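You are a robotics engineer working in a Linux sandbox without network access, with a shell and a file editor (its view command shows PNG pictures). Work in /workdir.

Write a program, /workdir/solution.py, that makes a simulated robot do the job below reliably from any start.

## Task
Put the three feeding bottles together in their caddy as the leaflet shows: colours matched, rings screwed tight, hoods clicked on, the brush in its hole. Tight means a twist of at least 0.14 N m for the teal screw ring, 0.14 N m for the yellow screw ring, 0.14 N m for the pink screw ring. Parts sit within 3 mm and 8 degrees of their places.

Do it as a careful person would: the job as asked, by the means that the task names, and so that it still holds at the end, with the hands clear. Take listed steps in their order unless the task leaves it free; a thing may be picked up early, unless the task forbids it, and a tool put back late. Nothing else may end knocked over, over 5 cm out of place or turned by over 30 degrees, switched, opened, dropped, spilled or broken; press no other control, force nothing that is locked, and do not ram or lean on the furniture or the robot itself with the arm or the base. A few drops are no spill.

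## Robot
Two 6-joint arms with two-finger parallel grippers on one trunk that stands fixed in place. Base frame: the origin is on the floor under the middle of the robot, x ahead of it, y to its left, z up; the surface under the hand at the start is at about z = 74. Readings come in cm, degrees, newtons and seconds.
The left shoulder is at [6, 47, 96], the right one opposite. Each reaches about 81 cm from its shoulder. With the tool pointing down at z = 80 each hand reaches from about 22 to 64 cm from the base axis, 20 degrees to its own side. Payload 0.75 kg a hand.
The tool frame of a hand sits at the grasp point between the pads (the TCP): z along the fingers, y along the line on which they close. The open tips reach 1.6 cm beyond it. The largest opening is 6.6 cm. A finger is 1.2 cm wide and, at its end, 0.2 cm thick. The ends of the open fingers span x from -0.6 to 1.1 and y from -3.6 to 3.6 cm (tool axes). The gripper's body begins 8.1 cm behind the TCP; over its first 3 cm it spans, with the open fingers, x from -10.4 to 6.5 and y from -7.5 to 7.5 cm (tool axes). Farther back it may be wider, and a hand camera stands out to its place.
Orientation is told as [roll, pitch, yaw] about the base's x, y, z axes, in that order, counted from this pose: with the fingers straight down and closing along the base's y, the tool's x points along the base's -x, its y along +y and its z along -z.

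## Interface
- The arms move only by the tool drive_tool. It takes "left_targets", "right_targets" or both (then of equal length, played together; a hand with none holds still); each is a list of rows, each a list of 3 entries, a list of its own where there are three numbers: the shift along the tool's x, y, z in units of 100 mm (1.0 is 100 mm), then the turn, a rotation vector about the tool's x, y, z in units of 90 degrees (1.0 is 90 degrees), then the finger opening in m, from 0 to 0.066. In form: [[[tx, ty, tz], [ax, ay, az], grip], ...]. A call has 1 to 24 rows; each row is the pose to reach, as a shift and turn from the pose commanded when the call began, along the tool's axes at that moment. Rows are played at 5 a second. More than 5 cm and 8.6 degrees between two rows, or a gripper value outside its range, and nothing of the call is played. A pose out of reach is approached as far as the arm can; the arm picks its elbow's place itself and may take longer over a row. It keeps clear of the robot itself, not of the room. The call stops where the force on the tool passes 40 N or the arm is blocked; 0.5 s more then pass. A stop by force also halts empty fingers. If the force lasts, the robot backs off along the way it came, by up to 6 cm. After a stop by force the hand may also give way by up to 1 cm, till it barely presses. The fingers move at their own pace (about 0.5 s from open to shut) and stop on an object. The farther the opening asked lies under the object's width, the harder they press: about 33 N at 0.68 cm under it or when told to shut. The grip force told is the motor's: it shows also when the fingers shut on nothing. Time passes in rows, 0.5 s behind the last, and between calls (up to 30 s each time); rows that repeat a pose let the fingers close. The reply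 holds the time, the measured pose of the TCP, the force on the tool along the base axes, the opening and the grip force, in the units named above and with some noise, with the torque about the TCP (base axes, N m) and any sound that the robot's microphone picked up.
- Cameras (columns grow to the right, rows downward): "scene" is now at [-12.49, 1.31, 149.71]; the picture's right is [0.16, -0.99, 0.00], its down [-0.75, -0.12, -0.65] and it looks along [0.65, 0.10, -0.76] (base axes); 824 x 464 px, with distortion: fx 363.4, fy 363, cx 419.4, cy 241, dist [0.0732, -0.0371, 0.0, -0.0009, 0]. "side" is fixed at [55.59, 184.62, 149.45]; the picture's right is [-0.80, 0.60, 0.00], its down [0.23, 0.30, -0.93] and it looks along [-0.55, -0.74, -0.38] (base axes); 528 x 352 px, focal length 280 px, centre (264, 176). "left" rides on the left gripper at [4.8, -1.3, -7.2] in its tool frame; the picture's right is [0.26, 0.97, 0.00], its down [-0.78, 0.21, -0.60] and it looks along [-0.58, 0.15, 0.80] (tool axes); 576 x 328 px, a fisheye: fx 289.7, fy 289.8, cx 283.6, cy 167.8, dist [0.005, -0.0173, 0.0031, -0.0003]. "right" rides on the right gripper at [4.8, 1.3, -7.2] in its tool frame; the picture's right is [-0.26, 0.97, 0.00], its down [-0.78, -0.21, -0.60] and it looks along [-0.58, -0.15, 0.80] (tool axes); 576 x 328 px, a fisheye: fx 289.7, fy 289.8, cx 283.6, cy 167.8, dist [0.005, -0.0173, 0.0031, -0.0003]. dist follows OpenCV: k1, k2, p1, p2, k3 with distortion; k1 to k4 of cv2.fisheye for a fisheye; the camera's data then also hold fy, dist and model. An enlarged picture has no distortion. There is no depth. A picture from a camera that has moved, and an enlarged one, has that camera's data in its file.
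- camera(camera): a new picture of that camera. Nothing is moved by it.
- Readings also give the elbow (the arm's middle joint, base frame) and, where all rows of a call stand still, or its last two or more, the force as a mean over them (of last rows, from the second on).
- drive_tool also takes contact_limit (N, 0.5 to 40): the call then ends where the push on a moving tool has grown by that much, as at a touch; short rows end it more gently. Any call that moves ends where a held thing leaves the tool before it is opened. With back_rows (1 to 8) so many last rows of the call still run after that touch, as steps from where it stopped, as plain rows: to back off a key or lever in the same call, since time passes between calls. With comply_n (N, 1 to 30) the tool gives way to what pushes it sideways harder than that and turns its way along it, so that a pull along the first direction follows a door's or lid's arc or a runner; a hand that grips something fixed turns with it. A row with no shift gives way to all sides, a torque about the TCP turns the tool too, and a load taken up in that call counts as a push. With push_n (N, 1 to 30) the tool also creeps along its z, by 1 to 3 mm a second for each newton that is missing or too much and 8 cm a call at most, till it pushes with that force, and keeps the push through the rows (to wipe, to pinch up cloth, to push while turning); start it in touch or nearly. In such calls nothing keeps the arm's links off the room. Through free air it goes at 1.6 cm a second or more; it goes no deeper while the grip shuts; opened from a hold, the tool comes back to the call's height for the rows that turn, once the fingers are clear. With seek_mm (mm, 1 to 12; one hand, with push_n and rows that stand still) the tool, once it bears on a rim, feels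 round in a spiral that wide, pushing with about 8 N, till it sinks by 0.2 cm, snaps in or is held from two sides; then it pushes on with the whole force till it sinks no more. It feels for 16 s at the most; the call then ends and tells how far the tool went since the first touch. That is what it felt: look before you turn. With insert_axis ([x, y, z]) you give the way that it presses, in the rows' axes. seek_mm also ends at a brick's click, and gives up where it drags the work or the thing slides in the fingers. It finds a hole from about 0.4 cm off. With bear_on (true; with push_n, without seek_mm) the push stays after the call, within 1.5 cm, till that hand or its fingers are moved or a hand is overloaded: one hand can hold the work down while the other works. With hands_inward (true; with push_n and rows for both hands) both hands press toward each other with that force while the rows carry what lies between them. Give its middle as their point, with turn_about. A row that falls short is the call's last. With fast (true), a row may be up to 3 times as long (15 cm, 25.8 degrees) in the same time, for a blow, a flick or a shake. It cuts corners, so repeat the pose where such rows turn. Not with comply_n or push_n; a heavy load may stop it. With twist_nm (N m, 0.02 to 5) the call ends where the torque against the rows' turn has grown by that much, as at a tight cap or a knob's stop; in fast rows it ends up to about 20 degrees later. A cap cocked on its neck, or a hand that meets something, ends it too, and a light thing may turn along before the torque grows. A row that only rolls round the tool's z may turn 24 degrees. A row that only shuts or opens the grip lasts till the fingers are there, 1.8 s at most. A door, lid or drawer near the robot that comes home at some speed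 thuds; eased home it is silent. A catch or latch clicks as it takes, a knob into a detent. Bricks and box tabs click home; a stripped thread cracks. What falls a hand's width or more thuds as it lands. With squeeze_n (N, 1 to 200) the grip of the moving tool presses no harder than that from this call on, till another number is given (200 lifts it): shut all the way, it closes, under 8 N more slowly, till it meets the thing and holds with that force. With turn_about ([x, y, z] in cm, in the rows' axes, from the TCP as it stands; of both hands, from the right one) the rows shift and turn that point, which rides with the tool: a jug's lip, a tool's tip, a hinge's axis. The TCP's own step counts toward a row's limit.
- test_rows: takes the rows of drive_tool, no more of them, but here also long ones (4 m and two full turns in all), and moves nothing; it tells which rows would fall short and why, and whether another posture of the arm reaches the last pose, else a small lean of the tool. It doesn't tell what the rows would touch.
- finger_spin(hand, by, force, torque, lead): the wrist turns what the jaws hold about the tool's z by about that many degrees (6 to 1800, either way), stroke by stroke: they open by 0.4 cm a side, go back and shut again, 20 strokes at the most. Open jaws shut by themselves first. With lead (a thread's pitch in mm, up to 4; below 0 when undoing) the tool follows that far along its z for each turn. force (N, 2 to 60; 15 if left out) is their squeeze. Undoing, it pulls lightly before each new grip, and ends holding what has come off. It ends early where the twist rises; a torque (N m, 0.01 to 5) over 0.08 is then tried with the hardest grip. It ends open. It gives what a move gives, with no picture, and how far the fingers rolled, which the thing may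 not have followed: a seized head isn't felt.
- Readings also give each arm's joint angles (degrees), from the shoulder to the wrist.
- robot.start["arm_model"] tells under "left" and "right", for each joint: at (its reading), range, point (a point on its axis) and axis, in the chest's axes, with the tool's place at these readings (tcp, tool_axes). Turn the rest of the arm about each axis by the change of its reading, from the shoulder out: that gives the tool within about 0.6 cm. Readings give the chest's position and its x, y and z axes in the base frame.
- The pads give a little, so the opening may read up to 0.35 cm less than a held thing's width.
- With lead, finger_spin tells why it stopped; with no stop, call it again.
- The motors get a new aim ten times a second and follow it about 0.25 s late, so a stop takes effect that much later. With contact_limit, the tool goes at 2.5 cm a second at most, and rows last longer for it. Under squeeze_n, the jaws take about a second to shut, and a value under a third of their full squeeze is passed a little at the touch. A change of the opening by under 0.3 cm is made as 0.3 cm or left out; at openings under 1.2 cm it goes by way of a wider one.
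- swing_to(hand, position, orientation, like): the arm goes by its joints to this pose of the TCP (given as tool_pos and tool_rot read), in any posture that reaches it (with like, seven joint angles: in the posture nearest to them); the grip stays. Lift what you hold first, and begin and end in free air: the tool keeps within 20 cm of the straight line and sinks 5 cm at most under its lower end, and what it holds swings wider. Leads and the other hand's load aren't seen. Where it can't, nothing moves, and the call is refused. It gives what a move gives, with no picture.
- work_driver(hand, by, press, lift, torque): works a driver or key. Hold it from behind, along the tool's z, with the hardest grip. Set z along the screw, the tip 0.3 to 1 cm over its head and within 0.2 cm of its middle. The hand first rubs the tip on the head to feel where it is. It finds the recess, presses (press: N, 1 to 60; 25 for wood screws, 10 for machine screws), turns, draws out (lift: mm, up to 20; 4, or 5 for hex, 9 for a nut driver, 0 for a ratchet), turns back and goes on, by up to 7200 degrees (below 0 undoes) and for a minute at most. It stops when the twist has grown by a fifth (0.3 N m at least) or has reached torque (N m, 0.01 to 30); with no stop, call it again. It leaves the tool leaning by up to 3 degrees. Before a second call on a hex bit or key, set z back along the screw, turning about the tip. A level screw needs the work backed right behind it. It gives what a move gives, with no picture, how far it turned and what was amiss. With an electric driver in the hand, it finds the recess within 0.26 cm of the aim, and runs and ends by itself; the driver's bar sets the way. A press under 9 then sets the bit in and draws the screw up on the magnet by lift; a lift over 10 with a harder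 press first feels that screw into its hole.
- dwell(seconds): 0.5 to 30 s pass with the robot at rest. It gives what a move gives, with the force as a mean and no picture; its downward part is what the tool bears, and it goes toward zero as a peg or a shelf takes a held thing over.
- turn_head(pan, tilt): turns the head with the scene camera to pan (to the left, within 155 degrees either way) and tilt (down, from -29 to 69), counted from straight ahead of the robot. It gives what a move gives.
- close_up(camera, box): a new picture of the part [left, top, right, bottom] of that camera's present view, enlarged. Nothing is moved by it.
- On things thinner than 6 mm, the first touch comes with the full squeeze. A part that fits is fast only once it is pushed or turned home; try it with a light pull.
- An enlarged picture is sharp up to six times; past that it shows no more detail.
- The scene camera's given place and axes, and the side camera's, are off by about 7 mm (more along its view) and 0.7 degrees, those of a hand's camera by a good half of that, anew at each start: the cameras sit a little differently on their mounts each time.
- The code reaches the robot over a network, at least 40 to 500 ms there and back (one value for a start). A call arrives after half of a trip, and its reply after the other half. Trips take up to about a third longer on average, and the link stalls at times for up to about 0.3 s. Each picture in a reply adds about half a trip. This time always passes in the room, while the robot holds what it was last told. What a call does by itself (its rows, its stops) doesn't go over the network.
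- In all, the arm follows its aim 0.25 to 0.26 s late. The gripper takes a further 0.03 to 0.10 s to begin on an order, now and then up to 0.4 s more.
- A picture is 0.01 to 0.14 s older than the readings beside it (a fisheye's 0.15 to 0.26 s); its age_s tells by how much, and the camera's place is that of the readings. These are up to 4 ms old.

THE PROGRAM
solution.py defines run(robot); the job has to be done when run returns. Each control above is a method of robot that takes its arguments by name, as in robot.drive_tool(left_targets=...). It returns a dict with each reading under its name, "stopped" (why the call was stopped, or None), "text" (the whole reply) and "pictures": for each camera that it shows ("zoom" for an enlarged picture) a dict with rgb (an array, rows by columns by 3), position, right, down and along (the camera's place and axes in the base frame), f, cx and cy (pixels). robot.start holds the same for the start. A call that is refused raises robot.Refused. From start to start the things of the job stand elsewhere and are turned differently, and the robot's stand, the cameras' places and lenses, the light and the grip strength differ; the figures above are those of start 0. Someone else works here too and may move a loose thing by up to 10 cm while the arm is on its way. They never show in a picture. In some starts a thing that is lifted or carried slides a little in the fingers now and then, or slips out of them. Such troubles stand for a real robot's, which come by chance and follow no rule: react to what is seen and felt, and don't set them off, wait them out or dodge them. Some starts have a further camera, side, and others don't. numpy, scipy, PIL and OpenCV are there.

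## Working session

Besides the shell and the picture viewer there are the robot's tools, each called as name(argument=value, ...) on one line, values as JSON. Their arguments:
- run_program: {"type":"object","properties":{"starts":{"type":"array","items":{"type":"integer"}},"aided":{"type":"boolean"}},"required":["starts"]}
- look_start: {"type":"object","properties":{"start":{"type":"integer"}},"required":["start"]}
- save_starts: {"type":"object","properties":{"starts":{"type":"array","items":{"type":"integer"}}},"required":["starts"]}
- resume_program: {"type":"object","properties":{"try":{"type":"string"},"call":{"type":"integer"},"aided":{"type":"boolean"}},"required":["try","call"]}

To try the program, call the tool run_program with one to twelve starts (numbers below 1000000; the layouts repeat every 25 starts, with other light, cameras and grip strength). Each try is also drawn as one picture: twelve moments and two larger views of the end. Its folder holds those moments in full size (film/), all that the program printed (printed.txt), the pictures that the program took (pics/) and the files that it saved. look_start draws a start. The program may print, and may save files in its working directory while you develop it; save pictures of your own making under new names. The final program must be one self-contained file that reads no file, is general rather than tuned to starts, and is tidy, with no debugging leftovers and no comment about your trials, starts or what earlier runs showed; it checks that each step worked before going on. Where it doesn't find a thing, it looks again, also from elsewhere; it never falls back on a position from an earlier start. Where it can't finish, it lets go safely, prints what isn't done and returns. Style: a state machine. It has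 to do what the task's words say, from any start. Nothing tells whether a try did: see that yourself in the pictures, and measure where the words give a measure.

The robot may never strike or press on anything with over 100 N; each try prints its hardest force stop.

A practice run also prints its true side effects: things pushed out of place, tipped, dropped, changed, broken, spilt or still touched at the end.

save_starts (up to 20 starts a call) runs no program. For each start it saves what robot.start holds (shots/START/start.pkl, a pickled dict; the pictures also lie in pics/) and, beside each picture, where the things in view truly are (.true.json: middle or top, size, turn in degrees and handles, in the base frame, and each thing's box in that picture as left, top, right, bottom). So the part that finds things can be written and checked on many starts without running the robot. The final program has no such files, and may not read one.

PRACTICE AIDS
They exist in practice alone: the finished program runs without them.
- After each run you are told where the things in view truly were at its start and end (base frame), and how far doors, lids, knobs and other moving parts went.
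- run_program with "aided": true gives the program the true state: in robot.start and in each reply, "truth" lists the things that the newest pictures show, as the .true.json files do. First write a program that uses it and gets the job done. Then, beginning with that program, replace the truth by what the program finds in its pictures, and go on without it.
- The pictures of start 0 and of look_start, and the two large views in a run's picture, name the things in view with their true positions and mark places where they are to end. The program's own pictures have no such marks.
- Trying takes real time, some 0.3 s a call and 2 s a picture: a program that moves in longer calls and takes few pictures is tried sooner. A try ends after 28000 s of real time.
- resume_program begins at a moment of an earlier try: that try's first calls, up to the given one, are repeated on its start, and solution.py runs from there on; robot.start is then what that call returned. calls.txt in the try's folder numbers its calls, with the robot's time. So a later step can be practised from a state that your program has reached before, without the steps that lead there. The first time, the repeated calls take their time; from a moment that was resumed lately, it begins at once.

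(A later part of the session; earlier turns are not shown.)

```bash
cd /workdir && cat src/d_parts.py src/e_scene.py
```

```text
# ---------------------------------------------------------------- the parts

class Shape:
    """A solid of revolution about z, given by its outline of (radius, height) points."""

    STEP, FLOOR = 0.05, -8.0

    def __init__(self, outline):
        self.outline = a = np.array(outline, float)
        self.width = a[:, 0].max()
        self.centre = np.array([0, 0, (a[:, 1].min() + a[:, 1].max()) / 2])
        self.radius = norm(a - self.centre[1:]).max()
        grid = np.stack(np.meshgrid(np.arange(0, 11, self.STEP), np.arange(self.FLOOR, 20, self.STEP)), -1)
        least, inside = np.full(grid.shape[:2], np.inf), np.zeros(grid.shape[:2], bool)
        for p, q in zip(a, np.roll(a, -1, 0)):
            if p[0] > 0 or q[0] > 0:
                share = np.clip((grid - p) @ (q - p) / ((q - p) @ (q - p)), 0, 1)
                least = np.minimum(least, norm(grid - p - share[..., None] * (q - p)))
            if p[1] != q[1]:
                share = (grid[..., 1] + 1e-6 - p[1]) / (q[1] - p[1])
                inside ^= (share >= 0) & (share < 1) & (grid[..., 0] < p[0] + share * (q[0] - p[0]))
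        self.table = np.where(inside, -least, least).astype(np.float32)

    def distance(self, points):
        """Signed distance of points in the shape's own axes."""
        at = [(points[..., 2] - self.FLOOR) / self.STEP, np.hypot(points[..., 0], points[..., 1]) / self.STEP]
        return map_coordinates(self.table, at, order=1, mode="nearest", prefilter=False)

    def graze(self, eyes, rays, step=0.16):
        """How near each ray passes (below zero: through it), where, and the normal there; in own axes."""
        eyes = np.broadcast_to(eyes, rays.shape)
        depth = np.sum((self.centre - eyes) * rays, -1)
        rows = np.arange(len(rays))
        for offsets in (np.arange(-self.radius, self.radius + step, step), np.linspace(-step, step, 9)):
            depths = depth[:, None] + offsets
            d = self.distance(eyes[:, None] + depths[..., None] * rays[:, None])
            depth = depths[rows, d.argmin(1)]
        touch = eyes + depth[:, None] * rays
        across = unit(np.cross(rays, [0.31, 0.52, 0.79]))
        normal = sum(way * (self.distance(touch + 0.03 * way) - self.distance(touch - 0.03 * way))[:, None] / 0.06
                     for way in (across, np.cross(rays, across)))
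        return d.min(1), touch, normal

    def skin(self, spacing):
        """Points spread over the surface."""
        points = []
        for p, q in zip(self.outline, self.outline[1:]):
            for r, z in np.linspace(p, q, int(norm(q - p) / spacing) + 1, endpoint=False):
                count = int(2 * math.pi * r / spacing) + 1
                points.append(about(2, np.arange(count) * 360 / count)[:, :, 0] * r + [0, 0, z])
        return np.vstack(points)


class Sleeve:
    """The coloured cup round a bottle's foot. Only its outside shows; the clear wall bleaches the rest."""

    width, low, high = 2.7, 0.05, 4.58
    centre = np.array([0, 0, (low + high) / 2])
    radius = math.hypot(width, (high - low) / 2)

    def graze(self, eyes, rays, step=None):
        eyes = np.broadcast_to(eyes, rays.shape)
        level = np.maximum(norm(rays[:, :2]), 1e-3)
        nearest = eyes - rays * (np.sum(eyes[:, :2] * rays[:, :2], 1) / level ** 2)[:, None]
        aside = norm(nearest[:, :2])
        chord = rays * (np.sqrt(np.maximum(self.width ** 2 - aside ** 2, 0)) / level)[:, None]
        entry, leaving = nearest - chord, nearest + chord
        by_bottom = (eyes[:, 2] < self.low) & (entry[:, 2] < self.centre[2])
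        entry = np.where(by_bottom[:, None], leaving, entry)
        entry[by_bottom, 2] = np.minimum(entry[by_bottom, 2], self.centre[2] - 0.01)
        outward = unit(entry * [1, 1, 0])
        rim = unit(np.cross(rays, np.cross(UP, outward)))
        rim = rim * np.sign(rim[:, 2:] * (entry[:, 2:] - self.centre[2]))
        end = np.where(entry[:, 2] > self.centre[2], self.high, self.low)
        over = (entry[:, 2] - end) * rim[:, 2]
        at_rim = (over > aside - self.width)[:, None]
        return (np.maximum(over, aside - self.width),
                np.where(at_rim, self.width * outward + end[:, None] * UP, nearest),
                np.where(at_rim, rim, unit(nearest * [1, 1, 0])))


OUTLINES = {
    "bottle": [(0, 0), (2.5, 0), (2.7, 0.2), (2.7, 8.2), (2.1, 9.3), (2.1, 10.8), (1.7, 10.8), (1.7, 9.2),
               (2.4, 8.0), (2.4, 0.3), (0, 0.3)],
    "vent": [(0, 0), (0.3, 0), (0.4, 0.12), (0.4, 5.4), (1.45, 5.4), (1.65, 5.7), (1.65, 6.2), (2.0, 6.2),
             (2.0, 6.5), (1.06, 6.5), (1.06, 7.28), (0.9, 7.5), (0, 7.5)],
    "teat": [(0, 0), (2.0, 0), (2.0, 0.33), (1.48, 0.33), (1.48, 1.4), (1.4, 1.63), (0.58, 2.55), (0.55, 3.15),
             (0.59, 3.55), (0.55, 3.75), (0.3, 4.0), (0, 4.0)],
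    "ring": [(2.15, 0), (2.5, 0), (2.58, 0.1), (2.58, 1.92), (2.5, 2.0), (2.2, 2.0), (2.2, 2.62), (2.1, 2.7),
             (1.55, 2.7), (1.55, 2.3), (2.0, 2.3), (2.15, 1.9)],
    "hood": [(0, 0), (2.55, 0), (2.55, 2.7), (2.0, 3.95), (1.7, 4.2), (0, 4.2)],
    "brush": [(0, 0), (0.45, 0), (0.6, 0.2), (0.6, 6.6), (0.3, 7.5), (0.15, 8.2), (1.0, 8.3), (1.0, 10.2),
              (0.4, 11.8), (0, 11.8)],
}
BODIES = {kind: Shape(outline) for kind, outline in OUTLINES.items()}
SOLID_BOTTLE = Shape(OUTLINES["bottle"][:6] + [(0, 10.8)])
PAINTED = dict(BODIES, bottle=Sleeve(), brush=Shape(OUTLINES["brush"][:5] + [(0, 7.5)]))
PAINTS = {"bottle": COLOURS, "vent": ["purple"] * 3, "teat": ["tan"] * 3, "ring": COLOURS, "hood": COLOURS,
          "brush": ["orange"]}
SKINS = {kind: shape.skin(0.6) for kind, shape in BODIES.items()}
# The ways in which a part can rest on a level top: the angle of its axis from the vertical.
RESTS = {"bottle": (0, 90), "vent": (75, 0), "teat": (0, 113), "ring": (0, 180, 90), "hood": (0, 180, 90),
         "brush": (0, 88)}


def resting(kind, place, tilt, azimuth=0.0):
    """The pose of a part that rests with its middle over a place on a level top."""
    axes = about(2, azimuth) @ about(1, tilt)
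    middle = axes @ BODIES[kind].centre
    return pose(axes, np.asarray(place) - [middle[0], middle[1], (SKINS[kind] @ axes[2]).min()])


def fit_shape(shape, start, eyes, rays, scales, spread=(3, 3, 3, 30, 30, 30)):
    """Move a shape till the rays graze it; spread tells how far it may lie from its start.

    All outlines may lie a pixel or so too far in or out. Gives the pose and the share of the rays that fit."""
    middle = pose(position=shape.centre)
    first = at = start @ middle
    stiffness = np.diag(np.r_[spread, 0.001] ** -2)
    for scale in scales:
        axes = at[:3, :3]
        own_eyes, own_rays = (eyes - at[:3, 3]) @ axes + shape.centre, rays @ axes
        miss, touch, normal = shape.graze(own_eyes, own_rays, max(0.12, min(scale, 0.3)))
        slope = np.c_[normal @ axes.T, np.radians(np.cross(touch - shape.centre, normal)) @ axes.T,
                      norm(touch - own_eyes)]
        weight = 60 / len(rays) / scale ** 2 / (1 + (miss / scale) ** 2) ** 2
        drift = np.r_[at[:3, 3] - first[:3, 3], turn_of(axes @ first[:3, :3].T), 0]
        at = nudged(at, np.linalg.solve(slope.T @ (weight[:, None] * slope) + stiffness,
                                        slope.T @ (weight * miss) - stiffness @ drift)[:6])
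    return at @ inverse(middle), np.mean(1 / (1 + (miss / scale) ** 2))


def edge_rays(views, masks, centre, radius, most):
    """Eyes and rays of the masks' outlines that pass near a point."""
    eyes, rays = [np.zeros((0, 3))], [np.zeros((0, 3))]
    for view, mask in zip(views, masks):
        found = view.rays(view.outline(mask))
        found = found[(norm(np.cross(centre - view.eye, found)) < radius) & (found @ (centre - view.eye) > 0)]
        rays.append(found[np.random.default_rng(0).permutation(len(found))[:most]])
        eyes.append(np.tile(view.eye, (len(rays[-1]), 1)))
    return np.vstack(eyes), np.vstack(rays)


def middle_of(kind, place):
    return apply(place, PAINTED[kind].centre[None])[0]


def passing(shape, place, eye, rays, within=0.7):
    """For each ray: how near it passes a placed shape, and at what depth."""
    centre = apply(place, shape.centre[None])[0] - eye
    miss, depth = norm(np.cross(centre, rays)) - shape.radius, rays @ centre
    near = (miss < within) & (depth > 0)
    miss[~near] = np.maximum(miss[~near], within)
    if near.any():
        own_eye = (eye - place[:3, 3]) @ place[:3, :3]
        miss[near], touch, _ = shape.graze(own_eye, rays[near] @ place[:3, :3], 0.25)
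        depth[near] = norm(touch - own_eye)
    return miss, depth


def refined(kind, place, views, masks, spread, scales=(0.4, 0.25, 0.15, 0.1, 0.07, 0.05, 0.05)):
    """A part's pose fitted to the outlines near it, and the share of them that fits."""
    shape = PAINTED[kind]
    eyes, rays = edge_rays(views, masks, middle_of(kind, place), shape.radius + 0.3 + 2 * scales[0],
                           60 + 240 // len(views))
    return fit_shape(shape, place, eyes, rays, scales, spread) if len(rays) > 15 else (place, 0.0)


def right_way_round(kind, place, views):
    """A lying bottle's sleeve looks much alike both ways round; the clear body tells which is right."""
    if kind != "bottle" or abs(place[2, 2]) > 0.7:
        return place
    heights = np.linspace(5.0, 10.6, 28)
    widths = np.interp(heights, [8.2, 9.3], [2.7, 2.05])

    def evidence(bottle):
        steps, line = [], apply(bottle, heights[:, None] * UP)
        for view in views:
            across = unit(np.cross(bottle[:3, 2], line - view.eye))
            for side in (1, -1):
                offsets = side * (widths[:, None] + np.linspace(-0.3, 0.2, 9))
                pixels = view.pixels(line[:, None] + offsets[..., None] * across[:, None])
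                shades = view.sample(view.hsv[2], pixels)[view.shows(~view.blind, pixels).all(1)]
                steps += list(abs(shades[:, 2:] - shades[:, :-2]).max(1))
        return np.percentile(steps, 40) if len(steps) > 10 else 0.012

    return max((place, place @ pose(about(0, 180), [0, 0, Sleeve.low + Sleeve.high])), key=evidence)


# ---------------------------------------------------------------- the scene

# The caddy is fixed to a mat that carries three pegs and the brush's stand (in the caddy's axes).
MAT_LOW, MAT_HIGH = np.array([-22.2, -38.3, -4.0]), np.array([10.9, 33.6, -3.0])
PEG = Shape([(0, 0), (1.05, 0), (1.05, 5.5), (0, 5.5)])
BRUSH_STAND = Shape([(0.65, 0), (1.2, 0), (1.2, 2), (0.65, 2)])
POSTS = [(PEG, (-16.0, 20.25)), (PEG, (-5.5, 20.25)), (PEG, (5.0, 20.25)), (BRUSH_STAND, (-15.0, -14.8))]
# The leaflet leans back; its axes start at the middle one of the three discs printed on it.
DISC_LEVEL, DISC_RADIUS, DISC_PITCH, LEAFLET_LEAN = 1.15, 1.6, 5.1, 29
LEAFLET_LOW, LEAFLET_HIGH = np.array([0, -12.4, -5.8]), np.array([12, 29.8, 25.0])
# Room that is kept out of until it has been seen.
UNSEEN = np.array([[-35, -70, -4], [40, 70, 9.5]])
LEAFLET_UNSEEN = np.array([[16, -40, -4], [40, 40, 22]])


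class Part:
    def __init__(self, kind, paint):
        self.kind, self.paint = kind, paint
        self.pose = None
        self.seated = False

    def __str__(self):
        return f"{self.paint} {self.kind}"

    @property
    def middle(self):
        return middle_of(self.kind, self.pose)


class Scene:
    """What is known of the work place: the fixtures and where each part is."""

    def __init__(self, caddy):
        self.parts = [Part(kind, paint) for kind, paints in PAINTS.items() for paint in paints]
        self.boxes = {"unseen": (caddy, *UNSEEN), "leaflet": (caddy, *LEAFLET_UNSEEN)}
        self.anchor(caddy)

    def anchor(self, caddy):
        """Put the fixtures where this pose of the caddy has them."""
        self.caddy = caddy
        self.table, self.mat = caddy[2, 3] + MAT_LOW[2], caddy[2, 3] + MAT_HIGH[2]
        self.boxes.update(caddy=(caddy, CADDY_LOW, CADDY_HIGH), mat=(caddy, MAT_LOW, MAT_HIGH))
        self.posts = [(shape, caddy @ pose(position=[*place, MAT_HIGH[2]])) for shape, place in POSTS]

    def local(self, point):
        return (point - self.caddy[:3, 3]) @ self.caddy[:3, :3]

    def spot(self, x, y, z=MAT_HIGH[2]):
        return self.caddy[:3, 3] + self.caddy[:3, :3] @ [x, y, z]

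    def floor_at(self, point):
        local = self.local(point)[:2]
        return self.mat if np.all((local > MAT_LOW[:2]) & (local < MAT_HIGH[:2])) else self.table

    def find_leaflet(self, views):
        rows = [row_of_dots(view, self.caddy[2, 3] + DISC_LEVEL, DISC_RADIUS, DISC_PITCH) for view in views]
        rows = [row[0] for row in rows if row and 10 < self.local(row[0][:3, 3])[0] < 29]
        if rows:
            row = np.median(rows, 0)
            axes = about(2, math.degrees(math.atan2(row[1, 0], row[0, 0]))) @ about(1, LEAFLET_LEAN)
            self.boxes["leaflet"] = (pose(axes, row[:3, 3]), LEAFLET_LOW, LEAFLET_HIGH)

    # -- room

    def height(self, points):
        """The distance of points from the table and the mat."""
        return self.clearance(points, ["caddy", "leaflet", "unseen", PEG, BRUSH_STAND, *self.parts])

    def solids(self, without=()):
        return ([post for post in self.posts if post[0] not in without]
                + [(BODIES[part.kind], part.pose) for part in self.parts
                   if part.pose is not None and part not in without])

    def clearance(self, points, without=(), cap=6.0):
        """The distance of points from everything known, up to a cap."""
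        flat = points.reshape(-1, 3)
        least = np.minimum(flat[:, 2] - self.table, cap) if "table" not in without else np.full(len(flat), cap)
        for name, (place, low, high) in self.boxes.items():
            if name not in without:
                beyond = abs(apply(inverse(place), flat) - (low + high) / 2) - (high - low) / 2
                near = np.maximum(np.maximum(beyond[:, 0], beyond[:, 1]), beyond[:, 2]) < cap
                beyond = beyond[near]
                least[near] = np.minimum(least[near], norm(np.maximum(beyond, 0)) + np.minimum(beyond.max(1), 0))
        x, y, z = flat.T.copy()
        for shape, place in self.solids(without):
            centre, reach = apply(place, shape.centre[None])[0], shape.radius + cap
            near = np.flatnonzero(z < centre[2] + reach)
            near = near[(x[near] - centre[0]) ** 2 + (y[near] - centre[1]) ** 2 < reach ** 2]
            if len(near):
                least[near] = np.minimum(least[near], shape.distance(apply(inverse(place), flat[near])))
        return least.reshape(points.shape[:-1])

    def hidden(self, eye, rays, depths, without=()):
        """Which rays meet something known before their depth."""
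        blocked = np.zeros(len(rays), bool)
        for shape, place in self.solids(without):
            miss, depth = passing(shape, place, eye, rays, 0.1)
            blocked |= (miss < 0.1) & (depth < depths)
        for name, (place, low, high) in self.boxes.items():
            way = rays @ place[:3, :3] + 1e-9
            crossings = (np.array([low, high])[:, None] - apply(inverse(place), eye[None])) / way
            enters, leaves = crossings.min(0).max(1), crossings.max(0).min(1)
            blocked |= (enters < leaves) & (enters > 0) & (enters < depths) & (name not in without)
        return blocked

    def can_rest(self, kind, place):
        """Whether a part at this pose touches something and sinks into nothing."""
        skin = apply(place, SKINS[kind])
        hollow = ["caddy"] if kind in ("bottle", "brush") else []
        return self.clearance(skin).min() < 0.7 and self.clearance(skin, hollow).min() > -0.9

    # -- finding the parts

    def agreement(self, kind, place, views, masks, without=()):
        """How well a placed part covers its colour (0 to 1), and how many views' worth of it is in sight."""
        shape, centre = PAINTED[kind], middle_of(kind, place)
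        spots = np.stack(np.meshgrid(*[np.linspace(-1, 1, 30) * (shape.radius + 0.6)] * 2, [0]), -1).reshape(-1, 3)
        hits = total = sight = 0.0
        for view, mask in zip(views, masks):
            points = centre + spots @ frame_on(centre - view.eye).T
            if not view.inside(view.pixels(points)).any():
                continue
            miss, depth = passing(shape, place, view.eye, unit(points - view.eye))
            points, miss, depth = points[miss < 0.5], miss[miss < 0.5], depth[miss < 0.5]
            pixels, within = view.pixels(points), miss < 0
            painted = view.shows(mask, pixels)
            plain = view.shows(view.readable if kind == "ring" else ~view.blind, pixels)
            if (plain & within).any():
                plain &= (painted & within) | ~self.hidden(view.eye, unit(points - view.eye), depth, without)
                hits += np.sum(painted & within) / within.sum()
                total += np.sum(plain & (within | painted)) / within.sum()
                sight += np.sum(plain & within) / within.sum()
        return hits / max(total, 0.05), sight

    def unexplained(self, view, paint, without=()):
        """The pixels of a colour that no known part accounts for."""
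        mask = view.masks[paint]
        pixels = np.argwhere(mask[1::3, 1::3])
        taken = np.zeros(mask[1::3, 1::3].shape, np.uint8)
        for part in self.parts:
            if part.paint == paint and part.pose is not None and part not in without and len(pixels):
                shape = SOLID_BOTTLE if part.kind == "bottle" else BODIES[part.kind]
                under = passing(shape, part.pose, view.eye, view.rays(3 * pixels[:, ::-1] + 1), 0.2)[0] < 0.15
                taken[tuple(pixels[under].T)] = 1
        taken = cv2.dilate(cv2.resize(taken, mask.shape[::-1], interpolation=cv2.INTER_NEAREST), np.ones((5, 5)))
        return mask & (taken == 0)

    def patches(self, views, masks):
        """The thickest points of coloured patches over the work place, thickest first: (view number, pixel)."""
        found = []
        for number, (view, mask) in enumerate(zip(views, masks)):
            whole = filled(mask).astype(np.uint8)
            thickness = cv2.distanceTransform(whole, cv2.DIST_L2, 3)
            count, labels, stats, _ = cv2.connectedComponentsWithStats(whole)
            for label in np.flatnonzero(stats[1:, 4] > 60) + 1:
                pixel = np.unravel_index(np.argmax(thickness * (labels == label)), mask.shape)
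                place = view.on_level(pixel[::-1], self.table + 3)
                scale, local = norm(place - view.eye) / view.lens["f"], self.local(place)
                if (stats[label, 4] * scale ** 2 > 2.4 and thickness[pixel] * scale > 0.3
                        and MAT_LOW[0] - 7 < local[0] < 38 and abs(local[1]) < 66):
                    found.append((-thickness[pixel] * scale, number, pixel[::-1]))
        return [(number, np.array(pixel, float)) for _, number, pixel in sorted(found)]

    def guesses(self, kinds, view, mask, pixel):
        """Placed parts whose outline fits the patch at a pixel of one view: (kind, pose)."""
        floor = self.floor_at(view.on_level(pixel, self.table + 2.5))
        eyes, rays = edge_rays([view], [mask], view.on_level(pixel, floor + 2), 4 + 3 * ("vent" in kinds), 100)
        fits = {}
        for kind in kinds if len(rays) > 15 else ():
            shape = PAINTED[kind]
            for tilt in RESTS[kind]:
                for azimuth in range(0, 360, 45) if tilt % 180 else [0]:
                    start = resting(kind, [0, 0, floor], tilt, azimuth)
                    thick = apply(start, np.array([[0, 0, 6.2 if kind == "vent" else shape.centre[2]]]))[0]
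                    if kind == "bottle":
                        thick -= shape.width * unit(np.cross(start[:3, 2], np.cross(view.rays(pixel), start[:3, 2])))
                    start = shifted(start, view.on_level(pixel, thick[2]) - thick)
                    place, share = fit_shape(shape, start, eyes, rays, (1.2, 0.8, 0.5, 0.3, 0.2, 0.12),
                                             (3, 3, 0.25, 6, 6, 30))
                    fits.setdefault((kind, tilt), []).append((share, kind, place))
        fits = [max(same, key=lambda fit: fit[0]) for same in fits.values()]
        best = max([fit[0] for fit in fits], default=0)
        return [fit[1:] for fit in fits if fit[0] > max(0.25, 0.7 * best)]

    def judged(self, kind, place, views, masks, **options):
        """A pose fitted to all the views, and its merit; None where it does not hold up."""
        place, share = refined(kind, place, views, masks, **options)
        turned = right_way_round(kind, place, views)
        if turned is not place:
            place, share = refined(kind, turned, views, masks, **options)
        cover, sight = self.agreement(kind, place, views, masks)
        if cover < 0.64 or sight < 0.5 or not self.can_rest(kind, place):
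            return None
        return cover + 0.3 * share - 0.04 / sight + 0.03 * (place[2, 2] > 0.85), kind, place

    def candidates(self, paint, views, former):
        """Placed parts that would explain the patches of a colour, best first: (merit, kind, pose)."""
        masks = [self.unexplained(view, paint) for view in views]
        kinds = [kind for kind in PAINTS if paint in PAINTS[kind]]
        found = [self.judged(kind, place, views, masks, spread=(1, 1, 0.3, 6, 6, 6)) for kind, place in former]
        tried = []
        for number, pixel in self.patches(views, masks):
            view = views[number]
            spot, ray = view.on_level(pixel, self.table + 3), view.rays(pixel)
            settled = any(fit and fit[0] > 1.05 and norm(np.cross(middle_of(*fit[1:]) - view.eye, ray)) < 3.2
                          for fit in found[len(former):])
            if not settled and sum(norm(spot - old) < 2.5 for old in tried) < 3:
                tried.append(spot)
                found += [self.judged(kind, place, views, masks, spread=(3, 3, 0.6, 10, 10, 10))
                          for kind, place in self.guesses(kinds, view, masks[number], pixel)]
        return sorted(filter(None, found), key=lambda fit: -fit[0])

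    def search(self, paint, views, former, out_of_sight):
        """Give the patches of a colour to the parts that are lost or out of sight; gives the parts found."""
        free = [part for part in self.parts if part.paint == paint and (part.pose is None or part in out_of_sight)]
        known = [(part.kind, former[part]) for part in free if part in former]
        found, spots = [], []
        for merit, kind, place in self.candidates(paint, views, known) if free else ():
            spot = middle_of(kind, place)

            def remoteness(part):
                if part in former:
                    return norm(middle_of(kind, former[part]) - spot)
                return 15 if part.pose is None else 20 + norm(part.middle - spot)

            if all(norm(spot - other) > 3.2 for other in spots):
                spots.append(spot)
                owners = [part for part in free if part.kind == kind and part not in found
                          and (part.pose is None or merit > 0.95)]
                if owners:
                    found.append(min(owners, key=remoteness))
                    found[-1].pose = place
        return found

    def observe(self, views, target=None):
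        """Bring the loose parts up to date with these views; gives those that were seen."""
        seen, out_of_sight, former = [], [], {}
        for part in self.parts:
            if part.pose is not None and not part.seated:
                masks = [self.unexplained(view, part.paint, [part]) for view in views]
                cover, sight = self.agreement(part.kind, part.pose, views, masks, [part])
                if sight < 0.5:
                    out_of_sight.append(part)
                elif cover > 0.8 and part is not target:
                    seen.append(part)
                else:
                    former[part] = part.pose
        for part in former:
            part.pose = None
        paints = dict.fromkeys(part.paint for part in self.parts)
        while paints:
            found = [part for paint in paints for part in self.search(paint, views, former, out_of_sight)]
            seen, out_of_sight = seen + found, [part for part in out_of_sight if part not in found]
            paints = dict.fromkeys(part.paint for part in self.parts if part.pose is None and found)
        return seen
```

```bash
cd /workdir && cat src/x_dev.py build.py tmp/lg.py tmp/ld.py tmp/t11.py; ls runs tmp; cat shots/0/pics/*scene.true.json | head -c 3000
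```

```text
import pickle, time, traceback, base64, zlib, copy
np.set_printoptions(linewidth=200, suppress=True, precision=2)
class Tap:
    def __init__(s, robot, first=0): s._r, s.n, s.start, s.t, s.log, s.truth = robot, first, robot.start, 0, [], {}
    def __getattr__(s, name):
        f = getattr(s._r, name)
        def call(**kw):
            s.n += 1
            r = f(**kw)
            s.t = r.get('time', s.t)
            s.log.append((s.n, name, {k: (v if not k.endswith('targets') else len(v)) for k, v in kw.items()}, {k: v for k, v in r.items() if k not in ('pictures',)}))
            return r
        return call
DEV = dict(views={}, snaps=[], notes=[])
_vi = View.__init__
def _view_init(self, arm, picture):
    _vi(self, arm, picture); self.number = arm.robot.n
    DEV['views'][self.number] = dict(hand=arm.name, q=self.q, gap=self.gap, lens=self.lens, cal=arm.calibration.copy(), white=arm.white.copy())
View.__init__ = _view_init
def note(*a):
    DEV['notes'].append(f"[{TAP.n} {TAP.t:.0f}s] " + ' '.join(str(x) for x in a))
class Pk(pickle.Pickler):
    def persistent_id(s, o):
        if isinstance(o, Tap): return ('robot',)
        if isinstance(o, Shape):
            for k, v in globals().items():
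                if v is o: return ('global', k)
        if isinstance(o, Hold):
            for k, v in HOLDS.items():
                if o in v: return ('hold', k, v.index(o))
        if isinstance(o, type) and o.__name__ in ('Job', 'Arm', 'Scene', 'Planner', 'Part', 'View', 'Hold') : return ('global', o.__name__)
        if isinstance(o, np.ndarray) and o.size > 50000: return ('none',)
class Uk(pickle.Unpickler):
    def persistent_load(s, p):
        return {'robot': lambda: TAP, 'global': lambda: globals()[p[1]], 'hold': lambda: HOLDS[p[1]][p[2]], 'none': lambda: None}[p[0]]()
View.__getstate__ = lambda s: {k: v for k, v in s.__dict__.items() if k in ('arm', 'lens', 'q', 'gap', 'number', 'tool', 'camera', 'eye')}
Arm.__getstate__ = lambda s: {k: (v if k != 'reply' else None) for k, v in s.__dict__.items()}
import io
def snap(job, name):
    b = io.BytesIO(); Pk(b).dump(job); DEV['snaps'].append((TAP.n, TAP.t, name, zlib.compress(b.getvalue())))
def unsnap(b): return Uk(io.BytesIO(zlib.decompress(b))).load()
def dev_save():
    st = dict(TAP.start); st['pictures'] = {h: dict(st['pictures'][h], rgb=np.zeros((328, 576, 0))) for h in HANDS}
    pickle.dump(dict(DEV, start=st, log=TAP.log), open('log.pkl', 'wb'))
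    open('notes.txt', 'w').write('\n'.join(DEV['notes']) + '\n')
def _watch(name):
    f = getattr(Job, name)
    def g(self):
        snap(self, name); note('STATE', name, getattr(self, 'part', '') or '')
        try: return f(self)
        except Setback as e: note('SETBACK', e); raise
    g.__name__ = name
    setattr(Job, name, g)
import inspect
for _n, _f in list(vars(Job).items()):
    if inspect.isfunction(_f) and _f.__code__.co_argcount == 1 and _n not in ('run',) and _f.__code__.co_firstlineno >= Job.begin.__code__.co_firstlineno * 0 and _n in STATES: _watch(_n)
def run(robot):
    global TAP
    TAP = Tap(robot, RESUME[0] if RESUME else 0); t0 = time.process_time()
    if RESUME:
        TAP.start = dict(robot.start); TAP.start.update(RESUME[3])
        job = unsnap(RESUME[2]); job.begin = getattr(job, RESUME[1])
        for a in job.arms: a.reply = robot.start
    else: job = Job(TAP)
    try: job.run()
    except BaseException: print(traceback.format_exc()[-1500:])
    finally:
        job.__dict__.pop('begin', None); snap(job, 'end'); dev_save(); print(f'calls {TAP.n} time {TAP.t:.0f} cpu {time.process_time() - t0:.0f} views {len(DEV["views"])}')
import sys,glob,re,pickle,base64,zlib
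src=''.join(open(f).read() for f in sorted(glob.glob('/workdir/src/[a-w]_*.py')))
args=sys.argv[1:]
if 'final' in args:
    open('/workdir/solution.py','w').write(re.sub(r'\n *note\(.*\)  # dev','',src));sys.exit()
extra=''.join(open(f'/workdir/src/{a}').read() for a in args if a.endswith('.py'));args=[a for a in args if not a.endswith('.py')]
body=src[src.index('    # -- states'):]
states=re.findall(r'    def (\w+)\(self\):',body+extra)
res='None'
if args:
    d=pickle.load(open(glob.glob(f'/workdir/runs/{args[0]}*')[0]+'/log.pkl','rb'))
    s=[s for s in d['snaps'] if s[0]==int(args[1]) and (len(args)<4 or s[2]==args[3])][0]
    print('resume',s[:3])
    blob=pickle.dumps((s[0],args[2] if len(args)>2 else s[2],s[3],{k:d['start'][k] for k in ('pictures','arm_model')}))
    res=f'__import__("pickle").loads(__import__("base64").b64decode({base64.b64encode(blob)!r}))'
open('/workdir/solution.py','w').write(src+extra+f'\nSTATES={states!r}\nRESUME={res}\n'+open('/workdir/src/x_dev.py').read())
from ld import *
import re,os,zlib,io
_dev=open('/workdir/src/x_dev.py').read()
exec(_dev[_dev.index('class Pk'):_dev.index('View.__getstate__')])
class Tap: pass
class Log:
    def __init__(s,run,st):
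        s.dir=sorted(glob.glob(f'/workdir/runs/{int(run):03d}_start{st}')+glob.glob(f'/workdir/runs/{int(run):03d}_start{st}_*'))[0];s.d=pickle.load(open(s.dir+'/log.pkl','rb'));s.st=st
        s.robot=Rb();s.robot.start=s.d['start'];s.calls={c[0]:c for c in s.d['log']}
        s.files=dict(zip(list(s.d['views'])[::-1],sorted(glob.glob(s.dir+'/pics/*_zoom.png'),key=lambda f:-int(os.path.basename(f).split('_')[0]))))
    def job(s,n=None,name=None):
        global TAP;TAP=s.robot
        sn=[x for x in s.d['snaps'] if (n is None or x[0]<=n) and (name is None or x[2]==name)][-1]
        return Uk(io.BytesIO(zlib.decompress(sn[3]))).load()
    def view(s,n,job,own=False):
        e=s.d['views'][n];v=View.__new__(View);v.arm=job.arms[HANDS.index(e['hand'])];v.lens=e['lens'];v.q=e['q'];v.gap=e['gap'];v.outlines={};v.number=n
        v.rgb=cv2.imread(s.files[n])[:,:,::-1].copy()
        if own: v.arm.calibration=e['cal']
        v.update();return v
    def views(s,a,b,job): return [s.view(n,job) for n in s.d['views'] if a<n<=b]
    def span(s,name,k=0):
        S=s.d['snaps'];i=[i for i,x in enumerate(S) if x[2]==name][k];return S[i][0],S[i+1][0]
def brief(sc,T,tol=.6,atol=8):
    b=[t for k,c,t in T if k=='brush'][0]['centre'];off=sc.caddy[:3,3]-[b[0]+15,b[1]+14.8,78];out=[]
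    for p in sc.parts:
        if p.pose is None: out.append(f'{p}: LOST');continue
        t=min([t for k,cc,t in T if k==p.kind and cc==p.paint],key=lambda t:norm(t['centre']-cen(p)))
        e=cen(p)-t['centre']-off;a=angle(p.pose[:3,2],UP)
        if norm(e)>tol or abs(a-t['tilt'])>atol: out.append(f"{p}: {e.round(1)} {a:.0f}/{t['tilt']}")
    return f'off {off[:2]} '+'; '.join(out)
import sys,pickle;sys.path.insert(0,'/workdir')
import glob
src=''.join(open(f).read() for f in sorted(glob.glob('/workdir/src/[a-w]_*.py')))
exec(compile(src,'lib','exec'))
np.set_printoptions(linewidth=200,suppress=True,precision=2)
class Rb: pass
def load(run,st):
    d=pickle.load(open(f'/workdir/runs/{run}_start{st}/log.pkl','rb'))
    r=Rb();r.start=pickle.load(open(f'/workdir/shots/{st%25}/start.pkl','rb'))
    arms={h:Arm(r,h) for h in HANDS}
    for h,c in zip(HANDS,d['cal']): arms[h].calibration=c if len(c)>15 else np.insert(c,9,[0,0])
    V=[]
    for e in d['views']:
        v=View.__new__(View);v.arm=arms[e['hand']];v.rgb=e['rgb'];v.lens=e['lens'];v.q=e['q'];v.gap=e['gap'];v.tag=e['tag'];v.e=e;v.outlines={};v.update();V.append(v)
    return d,arms,V
def grid(ims,n,name='/workdir/tmp/a.png',size=None):
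    if size: ims=[cv2.resize(i,(size,size),interpolation=cv2.INTER_AREA) for i in ims]
    ims=list(ims)
    while len(ims)%n: ims.append(np.zeros_like(ims[0]))
    cv2.imwrite(name,np.vstack([np.hstack(ims[i:i+n]) for i in range(0,len(ims),n)])[:,:,::-1])
def poly(im,uv,col,closed=False): cv2.polylines(im,[np.round(uv*16).astype(np.int32)],closed,col,1,cv2.LINE_AA,4)
def rectify(v,T,e1,e2,r1,r2,s=30,off=np.zeros(3),gamma=.55,step=2):
    a=np.arange(r1[0],r1[1],1/s);b=np.arange(r2[1],r2[0],-1/s)
    P=off+a[None,:,None]*np.array(e1)+b[:,None,None]*np.array(e2)
    uv=v.pixels(apply(T,P.reshape(-1,3))).reshape(len(b),len(a),2).astype(np.float32)
    im=cv2.remap(v.rgb,uv[...,0],uv[...,1],cv2.INTER_CUBIC)
    im=(255*(im/255.)**gamma).astype(np.uint8);o=im.copy()
    for x in np.arange(np.ceil(r1[0]/step)*step,r1[1],step):
        u=int(round((x-r1[0])*s));cv2.line(o,(u,0),(u,len(b)),(255,0,0),1);cv2.putText(im,f'{x:g}',(u+2,12),0,.4,(0,0,255))
    for y in np.arange(np.ceil(r2[0]/step)*step,r2[1],step):
        u=int(round((r2[1]-y)*s));cv2.line(o,(0,u),(len(a),u),(255,0,0),1);cv2.putText(im,f'{y:g}',(2,u-2),0,.4,(0,0,255))
    return cv2.addWeighted(im,.7,o,.3,0)

def recal(run,st):
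    import os
    d,arms,V=load(run,st);fn=f'/workdir/tmp/r_{run}_{st}.pkl'
    if os.path.exists(fn): cal,caddy=pickle.load(open(fn,'rb'))
    else:
        S=[(v,*f[:2]) for v in V if v.tag in('cal','survey') for f in [sight_caddy(v,78)] if f]
        caddy,m=calibrate(list(arms.values()),S,d['caddy']);cal=[a.calibration for a in arms.values()]
        print(caddy[:3,3],np.degrees(np.arctan2(caddy[1,0],caddy[0,0])),m.round(1),*cal,sep='\n')
        pickle.dump((cal,caddy),open(fn,'wb'))
    for a,c in zip(arms.values(),cal): a.calibration=c
    for v in V: v.update()
    for a in arms.values(): a.white=np.median([white_of(v,inverse(caddy)@v.camera) for v in V if v.arm is a and v.tag=='cal'][:3],0)
    return caddy,arms,V
import json
KN={'feeding bottle':'bottle','vent tube':'vent','bottle teat':'teat','screw ring':'ring','teat hood':'hood','teat brush':'brush'}
def kind_of(name):
    w=name.split();c=w[0] if w[0] in COLOURS else None
    k=KN[' '.join(w[1:] if c else w)];return k,c or {'vent':'purple','teat':'tan','brush':'orange'}[k]
def truth(st):
    allt={}
    for f in glob.glob(f'/workdir/shots/{st%25}/pics/*.true.json'):
        for t in json.load(open(f))['things']: allt[(t['name'],tuple(t['centre']))]=t
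    return [(*kind_of(t['name']),t) for t in allt.values()]
COL=dict(teal=(0,255,200),yellow=(255,255,0),pink=(255,60,160),purple=(150,0,255),tan=(170,100,40),orange=(255,80,0),blue=(30,60,110))
def painted(v):
    im=(v.rgb*.4).astype(np.uint8)
    for p,m in v.masks.items(): im[m]=COL[p]
    im[v.blind]=(im[v.blind]*.5+(40,0,0)).astype(np.uint8);return im
def draw(im,v,kind,P,col=(255,0,0),shape=None):
    sh=shape or PAINTED[kind];uv=v.pixels(apply(P,ball(sh.centre,sh.radius*1.1)));lo=np.clip(uv.min(0),0,575).astype(int);hi=np.clip(uv.max(0),0,575).astype(int)
    if (hi-lo).min()<3: return im
    st=max(1,int((hi-lo).max()/130));g=np.stack(np.meshgrid(np.arange(lo[0],hi[0],st),np.arange(lo[1],hi[1],st)),-1)
    d=passing(sh,P,v.eye,v.rays(g.reshape(-1,2)))[0].reshape(g.shape[:2]).astype(np.float32)
    if st>1: d=cv2.warpAffine(d,np.array([[st,0,0],[0,st,0.]]),((d.shape[1]-1)*st+1,(d.shape[0]-1)*st+1))
    cs,_=cv2.findContours((d<0).astype(np.uint8),cv2.RETR_LIST,cv2.CHAIN_APPROX_NONE);cv2.drawContours(im,cs,-1,col,1,offset=tuple(int(x) for x in lo));return im
def report(sc,T):
    out=[]
    for p in sc.parts:
        if p.pose is None: out.append(f'{p}: LOST');continue
        c=[t for k,cc,t in T if k==p.kind and cc==p.paint]
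        if not c: out.append(f'{p}: no truth {p.middle}');continue
        t=min(c,key=lambda t:norm(t['centre']-cen(p)))
        out.append(f"{p}: {cen(p)-t['centre']} {angle(p.pose[:3,2],UP):.0f}/{t['tilt']}")
    print('; '.join(out))
def overlay(v,sc,a=.3):
    im=cv2.addWeighted(painted(v),a,v.rgb,1-a,0)
    for p in sc.parts:
        if p.pose is not None and angle(p.middle-v.eye,v.camera[:3,2])<50: draw(im,v,p.kind,p.pose,(255,255,255) if p.seated else (255,0,0))
    for s,P in sc.posts:
        if angle(P[:3,3]-v.eye,v.camera[:3,2])<50: draw(im,v,None,P,(0,255,0),s)
    return im[::-1,::-1]

def cen(p): return apply(p.pose,BODIES[p.kind].centre[None])[0]
from ld import *
import time
def scene_of(st):
    r=Rb();r.start=pickle.load(open(f'/workdir/shots/{st}/start.pkl','rb'))
    arms=[Arm(r,h) for h in HANDS];T=truth(st)
    b=[t for k,c,t in T if k=='brush'][0]['centre']
    sc=Scene(pose(np.eye(3),[b[0]+15,b[1]+14.8,78]))
    sc.boxes['leaflet']=(pose(about(1,30),sc.spot(18,-6,.9)),LEAFLET_LOW,LEAFLET_HIGH)
    for k,c,t in T:
        p=[p for p in sc.parts if p.kind==k and p.paint==c and p.pose is None][0]
        az=t['yaw']-90
        if t['tilt']==90: az=(az+45)%180-45
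        if 0<t['tilt']<40:
            l=sc.local(np.array(t['centre']));d=np.r_[l[:2]-MAT_LOW[:2],MAT_HIGH[:2]-l[:2]];az=(180,270,0,90)[int(abs(d).argmin())]
        ax=about(2,az)@about(1,t['tilt']);p.pose=pose(ax,t['centre']-ax@BODIES[k].centre)
    sc.boxes.pop('unseen');sc.boxes['leaflet']=(pose(about(1,29),sc.spot(18.5,-11,1.15)),LEAFLET_LOW,LEAFLET_HIGH)
    import os
    if os.path.exists(f'sc{st}.pkl'):
        c,sc.boxes,P=pickle.load(open(f'sc{st}.pkl','rb'));sc.anchor(c)
        for p,q in zip(sc.parts,P): p.pose=q
    return sc,arms
H=dict(bottle=0,vent=4.6,teat=11.1,ring=9.3,hood=11.2,brush=0);RISE=dict(bottle=4.5,vent=7.5,teat=2.5,ring=6.5,hood=5,brush=4.5)
def seat_of(sc,kind,i): return pose(np.eye(3),sc.spot(0,DOTS[i,1] if kind!='brush' else BRUSH_HOLE_Y,-2.8+H[kind]))
if __name__=='__main__':
  for st in map(int,sys.argv[1:]):
    sc,arms=scene_of(st);pl=Planner(sc,arms);t0=time.time();out=[]
    holes=[seat_of(sc,'bottle',i) for i in range(3)]
    nm=lambda a,h:f'{a.name[0]}{h.slant}{"r" if h.roll else ""}{"*" if h.cost>=3 and not h.seats else ""}'
    for p in sc.parts:
        if p.kind!='bottle' and sc.local(p.middle)[0]>0 and pl.walled_in(p,holes):
            m=pl.first_move(p,seat_of(sc,p.kind,COLOURS.index(p.paint) if p.paint in COLOURS else 1),RISE[p.kind],[],True)
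            out.append(f'[{p.paint[0]}{p.kind[0].upper()}:'+(nm(*m[:2])+f'({pl.total:.0f})]' if m else 'FAIL]'))
            if m: p.pose=m[2]
    for kind in PAINTS:
        todo=[p for p in sc.parts if p.kind==kind];slots=[0,1,2]
        todo.sort(key=lambda p:-int(pl.walled_in(p,holes)) if kind=='bottle' else 0)
        again=set()
        while todo:
            p=todo.pop(0)
            i=COLOURS.index(p.paint) if p.paint in COLOURS else slots[int(np.argmin([abs(DOTS[s,1]-sc.local(p.middle)[1]) for s in slots]))]
            seat=seat_of(sc,kind,i);s=f'{p.paint[0]}{kind[0].upper()}:'
            for n in range(4):
                m=pl.first_move(p,seat,RISE[kind],[])
                if m is None: s+='FAIL';break
                a,h,P=m;s+=nm(a,h)+(f'({pl.total:.0f})' if n==0 else '')
                p.pose=P
                if P is seat: break
                s+='>'
            if m is None and p not in again: again.add(p);todo.append(p);continue
            if p.paint not in COLOURS: slots.remove(i)
            p.pose=seat;out.append(s)
    print(st,sc.caddy[:2,3].round(),f'{time.time()-t0:.0f}s',' '.join(out),flush=True)
runs:
003_start0
004_start0
004_start15
004_start6
005_start6
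006_start0
006_start9
007_start0
007_start13
007_start23
008_start0
008_start1
008_start10
008_start11
008_start2
008_start3
008_start4
008_start5
008_start6
008_start7
008_start8
008_start9

tmp:
a.png
b.png
c1.py
cad.py
col.py
fits.pkl
g.py
k4.py
k5.py
k6.py
kin.py
kin2.py
kin3.py
ld.py
lg.py
m0.png
m1.png
m2.png
m3.png
m4.png
mont.py
mont2.py
o1
o2
r_006_0.pkl
r_006_9.pkl
r_007_0.pkl
r_007_13.pkl
r_007_23.pkl
s_006_0.pkl
s_006_9.pkl
s_007_0.pkl
s_007_13.pkl
s_007_23.pkl
sc0.pkl
sc1.pkl
sc10.pkl
sc11.pkl
sc2.pkl
sc3.pkl
sc4.pkl
sc5.pkl
sc6.pkl
sc7.pkl
sc8.pkl
sc9.pkl
t1.py
t10.py
t11.py
t12.py
t13.py
t14.py
t15.py
t2.py
t3.py
t4.py
t5.py
t6.py
t7.py
t8.py
t9.py
tr.py
{"time_s": 0.0, "things": [{"name": "teal feeding bottle", "centre": [40.5, 35.3, 80.4], "size": [5.4, 5.4, 10.8], "yaw": 12.0, "tilt": 0, "foot_top_z": [75.0, 85.8], "box": [303, 224, 332, 267]}, {"name": "vent tube", "centre": [32.1, 26.1, 76.3], "size": [4.0, 4.0, 7.5], "yaw": -54.0, "tilt": 75, "foot_top_z": [73.4, 79.2], "box": [340, 278, 357, 302]}, {"name": "bottle teat", "centre": [27.5, 2.9, 77.0], "size": [4.0, 4.0, 4.0], "yaw": 100.0, "tilt": 0, "foot_top_z": [75.0, 79.0], "box": [432, 311, 449, 329]}, {"name": "yellow feeding bottle", "centre": [57.8, 29.1, 80.4], "size": [5.4, 5.4, 10.8], "yaw": -167.0, "tilt": 0, "foot_top_z": [75.0, 85.8], "box": [349, 181, 372, 221]}, {"name": "vent tube", "centre": [56.0, 38.3, 77.7], "size": [4.0, 4.0, 7.5], "yaw": -57.0, "tilt": 0, "foot_top_z": [74.0, 81.5], "box": [318, 196, 333, 219]}, {"name": "bottle teat", "centre": [33.8, 34.8, 77.0], "size": [4.0, 4.0, 4.0], "yaw": -97.0, "tilt": 0, "foot_top_z": [75.0, 79.0], "box": [306, 270, 322, 287]}, {"name": "pink feeding bottle", "centre": [46.3, 20.1, 80.4], "size": [5.4, 5.4, 10.8], "yaw": 60.0, "tilt":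 0, "foot_top_z": [75.0, 85.8], "box": [371, 215, 395, 257]}, {"name": "vent tube", "centre": [59.6, 8.9, 75.7], "size": [4.0, 4.0, 7.5], "yaw": 51.0, "tilt": 84, "foot_top_z": [72.8, 78.7], "box": [425, 205, 444, 226]}, {"name": "bottle teat", "centre": [39.0, -1.7, 77.0], "size": [4.0, 4.0, 4.0], "yaw": 107.0, "tilt": 0, "foot_top_z": [75.0, 79.0], "box": [457, 271, 473, 289]}, {"name": "teat brush", "centre": [33.5, -13.0, 80.9], "size": [2.0, 2.0, 11.8], "yaw": -90.0, "tilt": 0, "foot_top_z": [75.0, 86.8], "box": [510, 277, 526, 306]}, {"name": "teal screw ring", "centre": [49.7, -21.0, 76.3], "size": [5.2, 5.2, 2.7], "yaw": 115.0, "tilt": 0, "foot_top_z": [75.0, 77.7], "box": [534, 245, 557, 266]}, {"name": "teal teat hood", "centre": [42.5, -31.8, 77.1], "size": [5.1, 5.1, 4.2], "yaw": -55.0, "tilt": 0, "foot_top_z": [75.0, 79.2], "box": [581, 271, 610, 296]}, {"name": "yellow screw ring", "centre": [28.1, -20.2, 76.3], "size": [5.2, 5.2, 2.7], "yaw": 105.0, "tilt": 0, "foot_top_z": [75.0, 77.7], "box": [534, 320, 561, 346]}, {"name": "yellow teat hood", "centre": [49.4, -41.9, 76.1], "size": [5.1, 5.1, 4.2], "yaw": 116.0, "tilt": 0, "foot_top_z": [74.0, 78.2], "box": [619, 256, 647, 281]}, {"name": "pink screw ring", "centre": [39.6, -23.1, 76.3], "size": [5.2, 5.2, 2.7], "yaw": -112.0, "tilt": 0, "foot_top_z": [75.0, 77.7], "box": [545, 278, 569, 302]}, {"name": "pink teat hood", "centre": [56.7, -32.9, 77.1], "size": [5.1, 5.1, 4.2], "yaw": 59.0, "tilt": 0, "foot_top_z": [75.0, 79.2], "box": [581, 233, 604, 251]}]}
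```

View /workdir/start0/pics/000_scene.png

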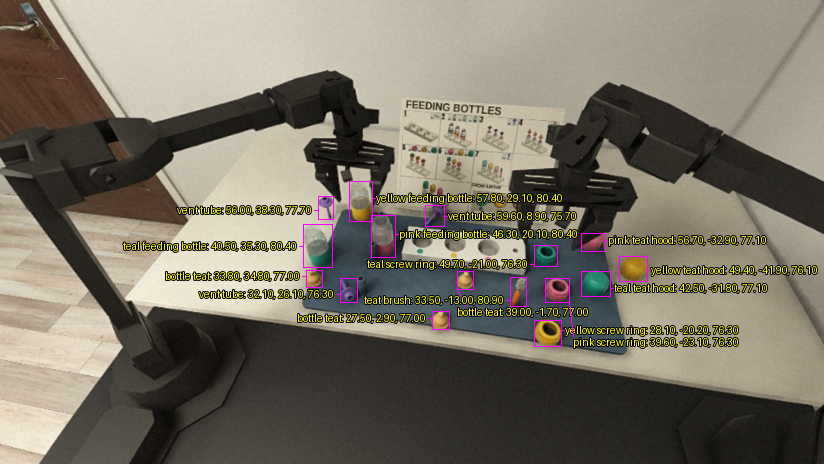

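```bash
cd /workdir && ls runs/008_start0 runs/008_start0/film; head -c 1500 runs/008_start0/calls.txt; tail -n 5 runs/008_start0/calls.txt; cat tmp/tr.py; cd tmp; python3 tr.py | head -60
```

```text
runs/008_start0:
calls.txt
film
film.png
log.pkl
notes.txt
pics
printed.txt
solution.py

runs/008_start0/film:
00_0s.png
01_24s.png
02_36s.png
03_58s.png
04_80s.png
05_99s.png
06_112s.png
07_134s.png
08_164s.png
09_202s.png
10_226s.png
11_261s.png
1 1.6 s swing_to
2 3.6 s swing_to
3 7.8 s drive_tool
4 8.9 s dwell
5 9.0 s close_up
6 11.4 s drive_tool
7 12.5 s dwell
8 12.6 s close_up
9 17.2 s drive_tool
10 18.3 s dwell
11 18.4 s close_up
12 24.1 s drive_tool
13 25.1 s drive_tool
14 26.2 s dwell
15 26.3 s close_up
16 29.1 s drive_tool
17 30.2 s dwell
18 30.3 s close_up
19 35.7 s drive_tool
20 36.8 s dwell
21 36.9 s close_up
22 39.4 s drive_tool
23 40.5 s dwell
24 40.6 s close_up
25 46.2 s drive_tool
26 47.3 s dwell
27 47.4 s close_up
28 53.0 s drive_tool
29 58.5 s drive_tool
30 59.7 s drive_tool
31 60.8 s dwell
32 60.9 s close_up
33 66.5 s drive_tool
34 68.6 s drive_tool
35 69.7 s dwell
36 69.8 s close_up
37 74.3 s drive_tool
38 75.4 s dwell
39 75.5 s close_up
40 79.5 s drive_tool
41 80.6 s dwell
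42 80.8 s close_up
43 86.4 s drive_tool
44 88.0 s drive_tool
45 89.1 s dwell
46 89.2 s close_up
47 92.0 s drive_tool
48 93.1 s dwell
49 93.2 s close_up
50 98.7 s drive_tool
51 99.7 s drive_tool
52 103.9 s drive_tool
53 105.0 s dwell
54 105.2 s close_up
55 107.8 s drive_tool
56 108.9 s dwell
57 109.0 s close_up
58 112.1 s drive_tool
59 113.2 s dwell
60 113.3 s close_up
61 117.0 s drive_tool
62 118.1 s dwell
63 118.2 s close_up
64 122.7 s drive_tool
65 123.8 s dwell
66 123.9 s close_up
67 126.8 s drive_tool
68 127.9 s dwell
69 128.0 s close_up
70 132.9 s drive_tool
71 134.0 s dwell
72 134.1 s close_up
73 137.2 s drive_tool
74 138.3 s dwell
75 138.4 s close_up
76 144.2 s drive_tool
77 145.0 s drive_tool
78 146.1 s dwell
79 146.2 s c142 255.5 s dwell
143 255.6 s close_up
144 259.7 s drive_tool
145 260.8 s dwell
146 260.9 s close_up
import json,glob
for i in range(25):
    allt={}
    for f in glob.glob(f'shots/{i}/pics/*.true.json'):
        for t in json.load(open(f))['things']:
            allt[(t['name'],tuple(t['centre']))]=t
    print('---',i,len(allt))
    line=[]
    for k in sorted(allt,key=lambda k:(k[0].split()[-1],k[0])):
        t=allt[k]
        nm=k[0].replace('feeding bottle','B').replace('screw ring','R').replace('teat hood','H').replace('bottle teat','T').replace('vent tube','V').replace('teat brush','Br').replace('yellow ','y').replace('teal ','t').replace('pink ','p')
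        line.append(f"{nm}({t['centre'][0]:.0f},{t['centre'][1]:.0f},{t['centre'][2]:.1f}"+(f" t{t['tilt']} y{t['yaw']:.0f}" if t['tilt'] else '')+")")
    print(' '.join(line))
--- 0 0

--- 1 0

--- 2 0

--- 3 0

--- 4 0

--- 5 0

--- 6 0

--- 7 0

--- 8 0

--- 9 0

--- 10 0

--- 11 0

--- 12 0

--- 13 0

--- 14 0

--- 15 0

--- 16 0

--- 17 0

--- 18 0

--- 19 0

--- 20 0

--- 21 0

--- 22 0

--- 23 0

--- 24 0
```

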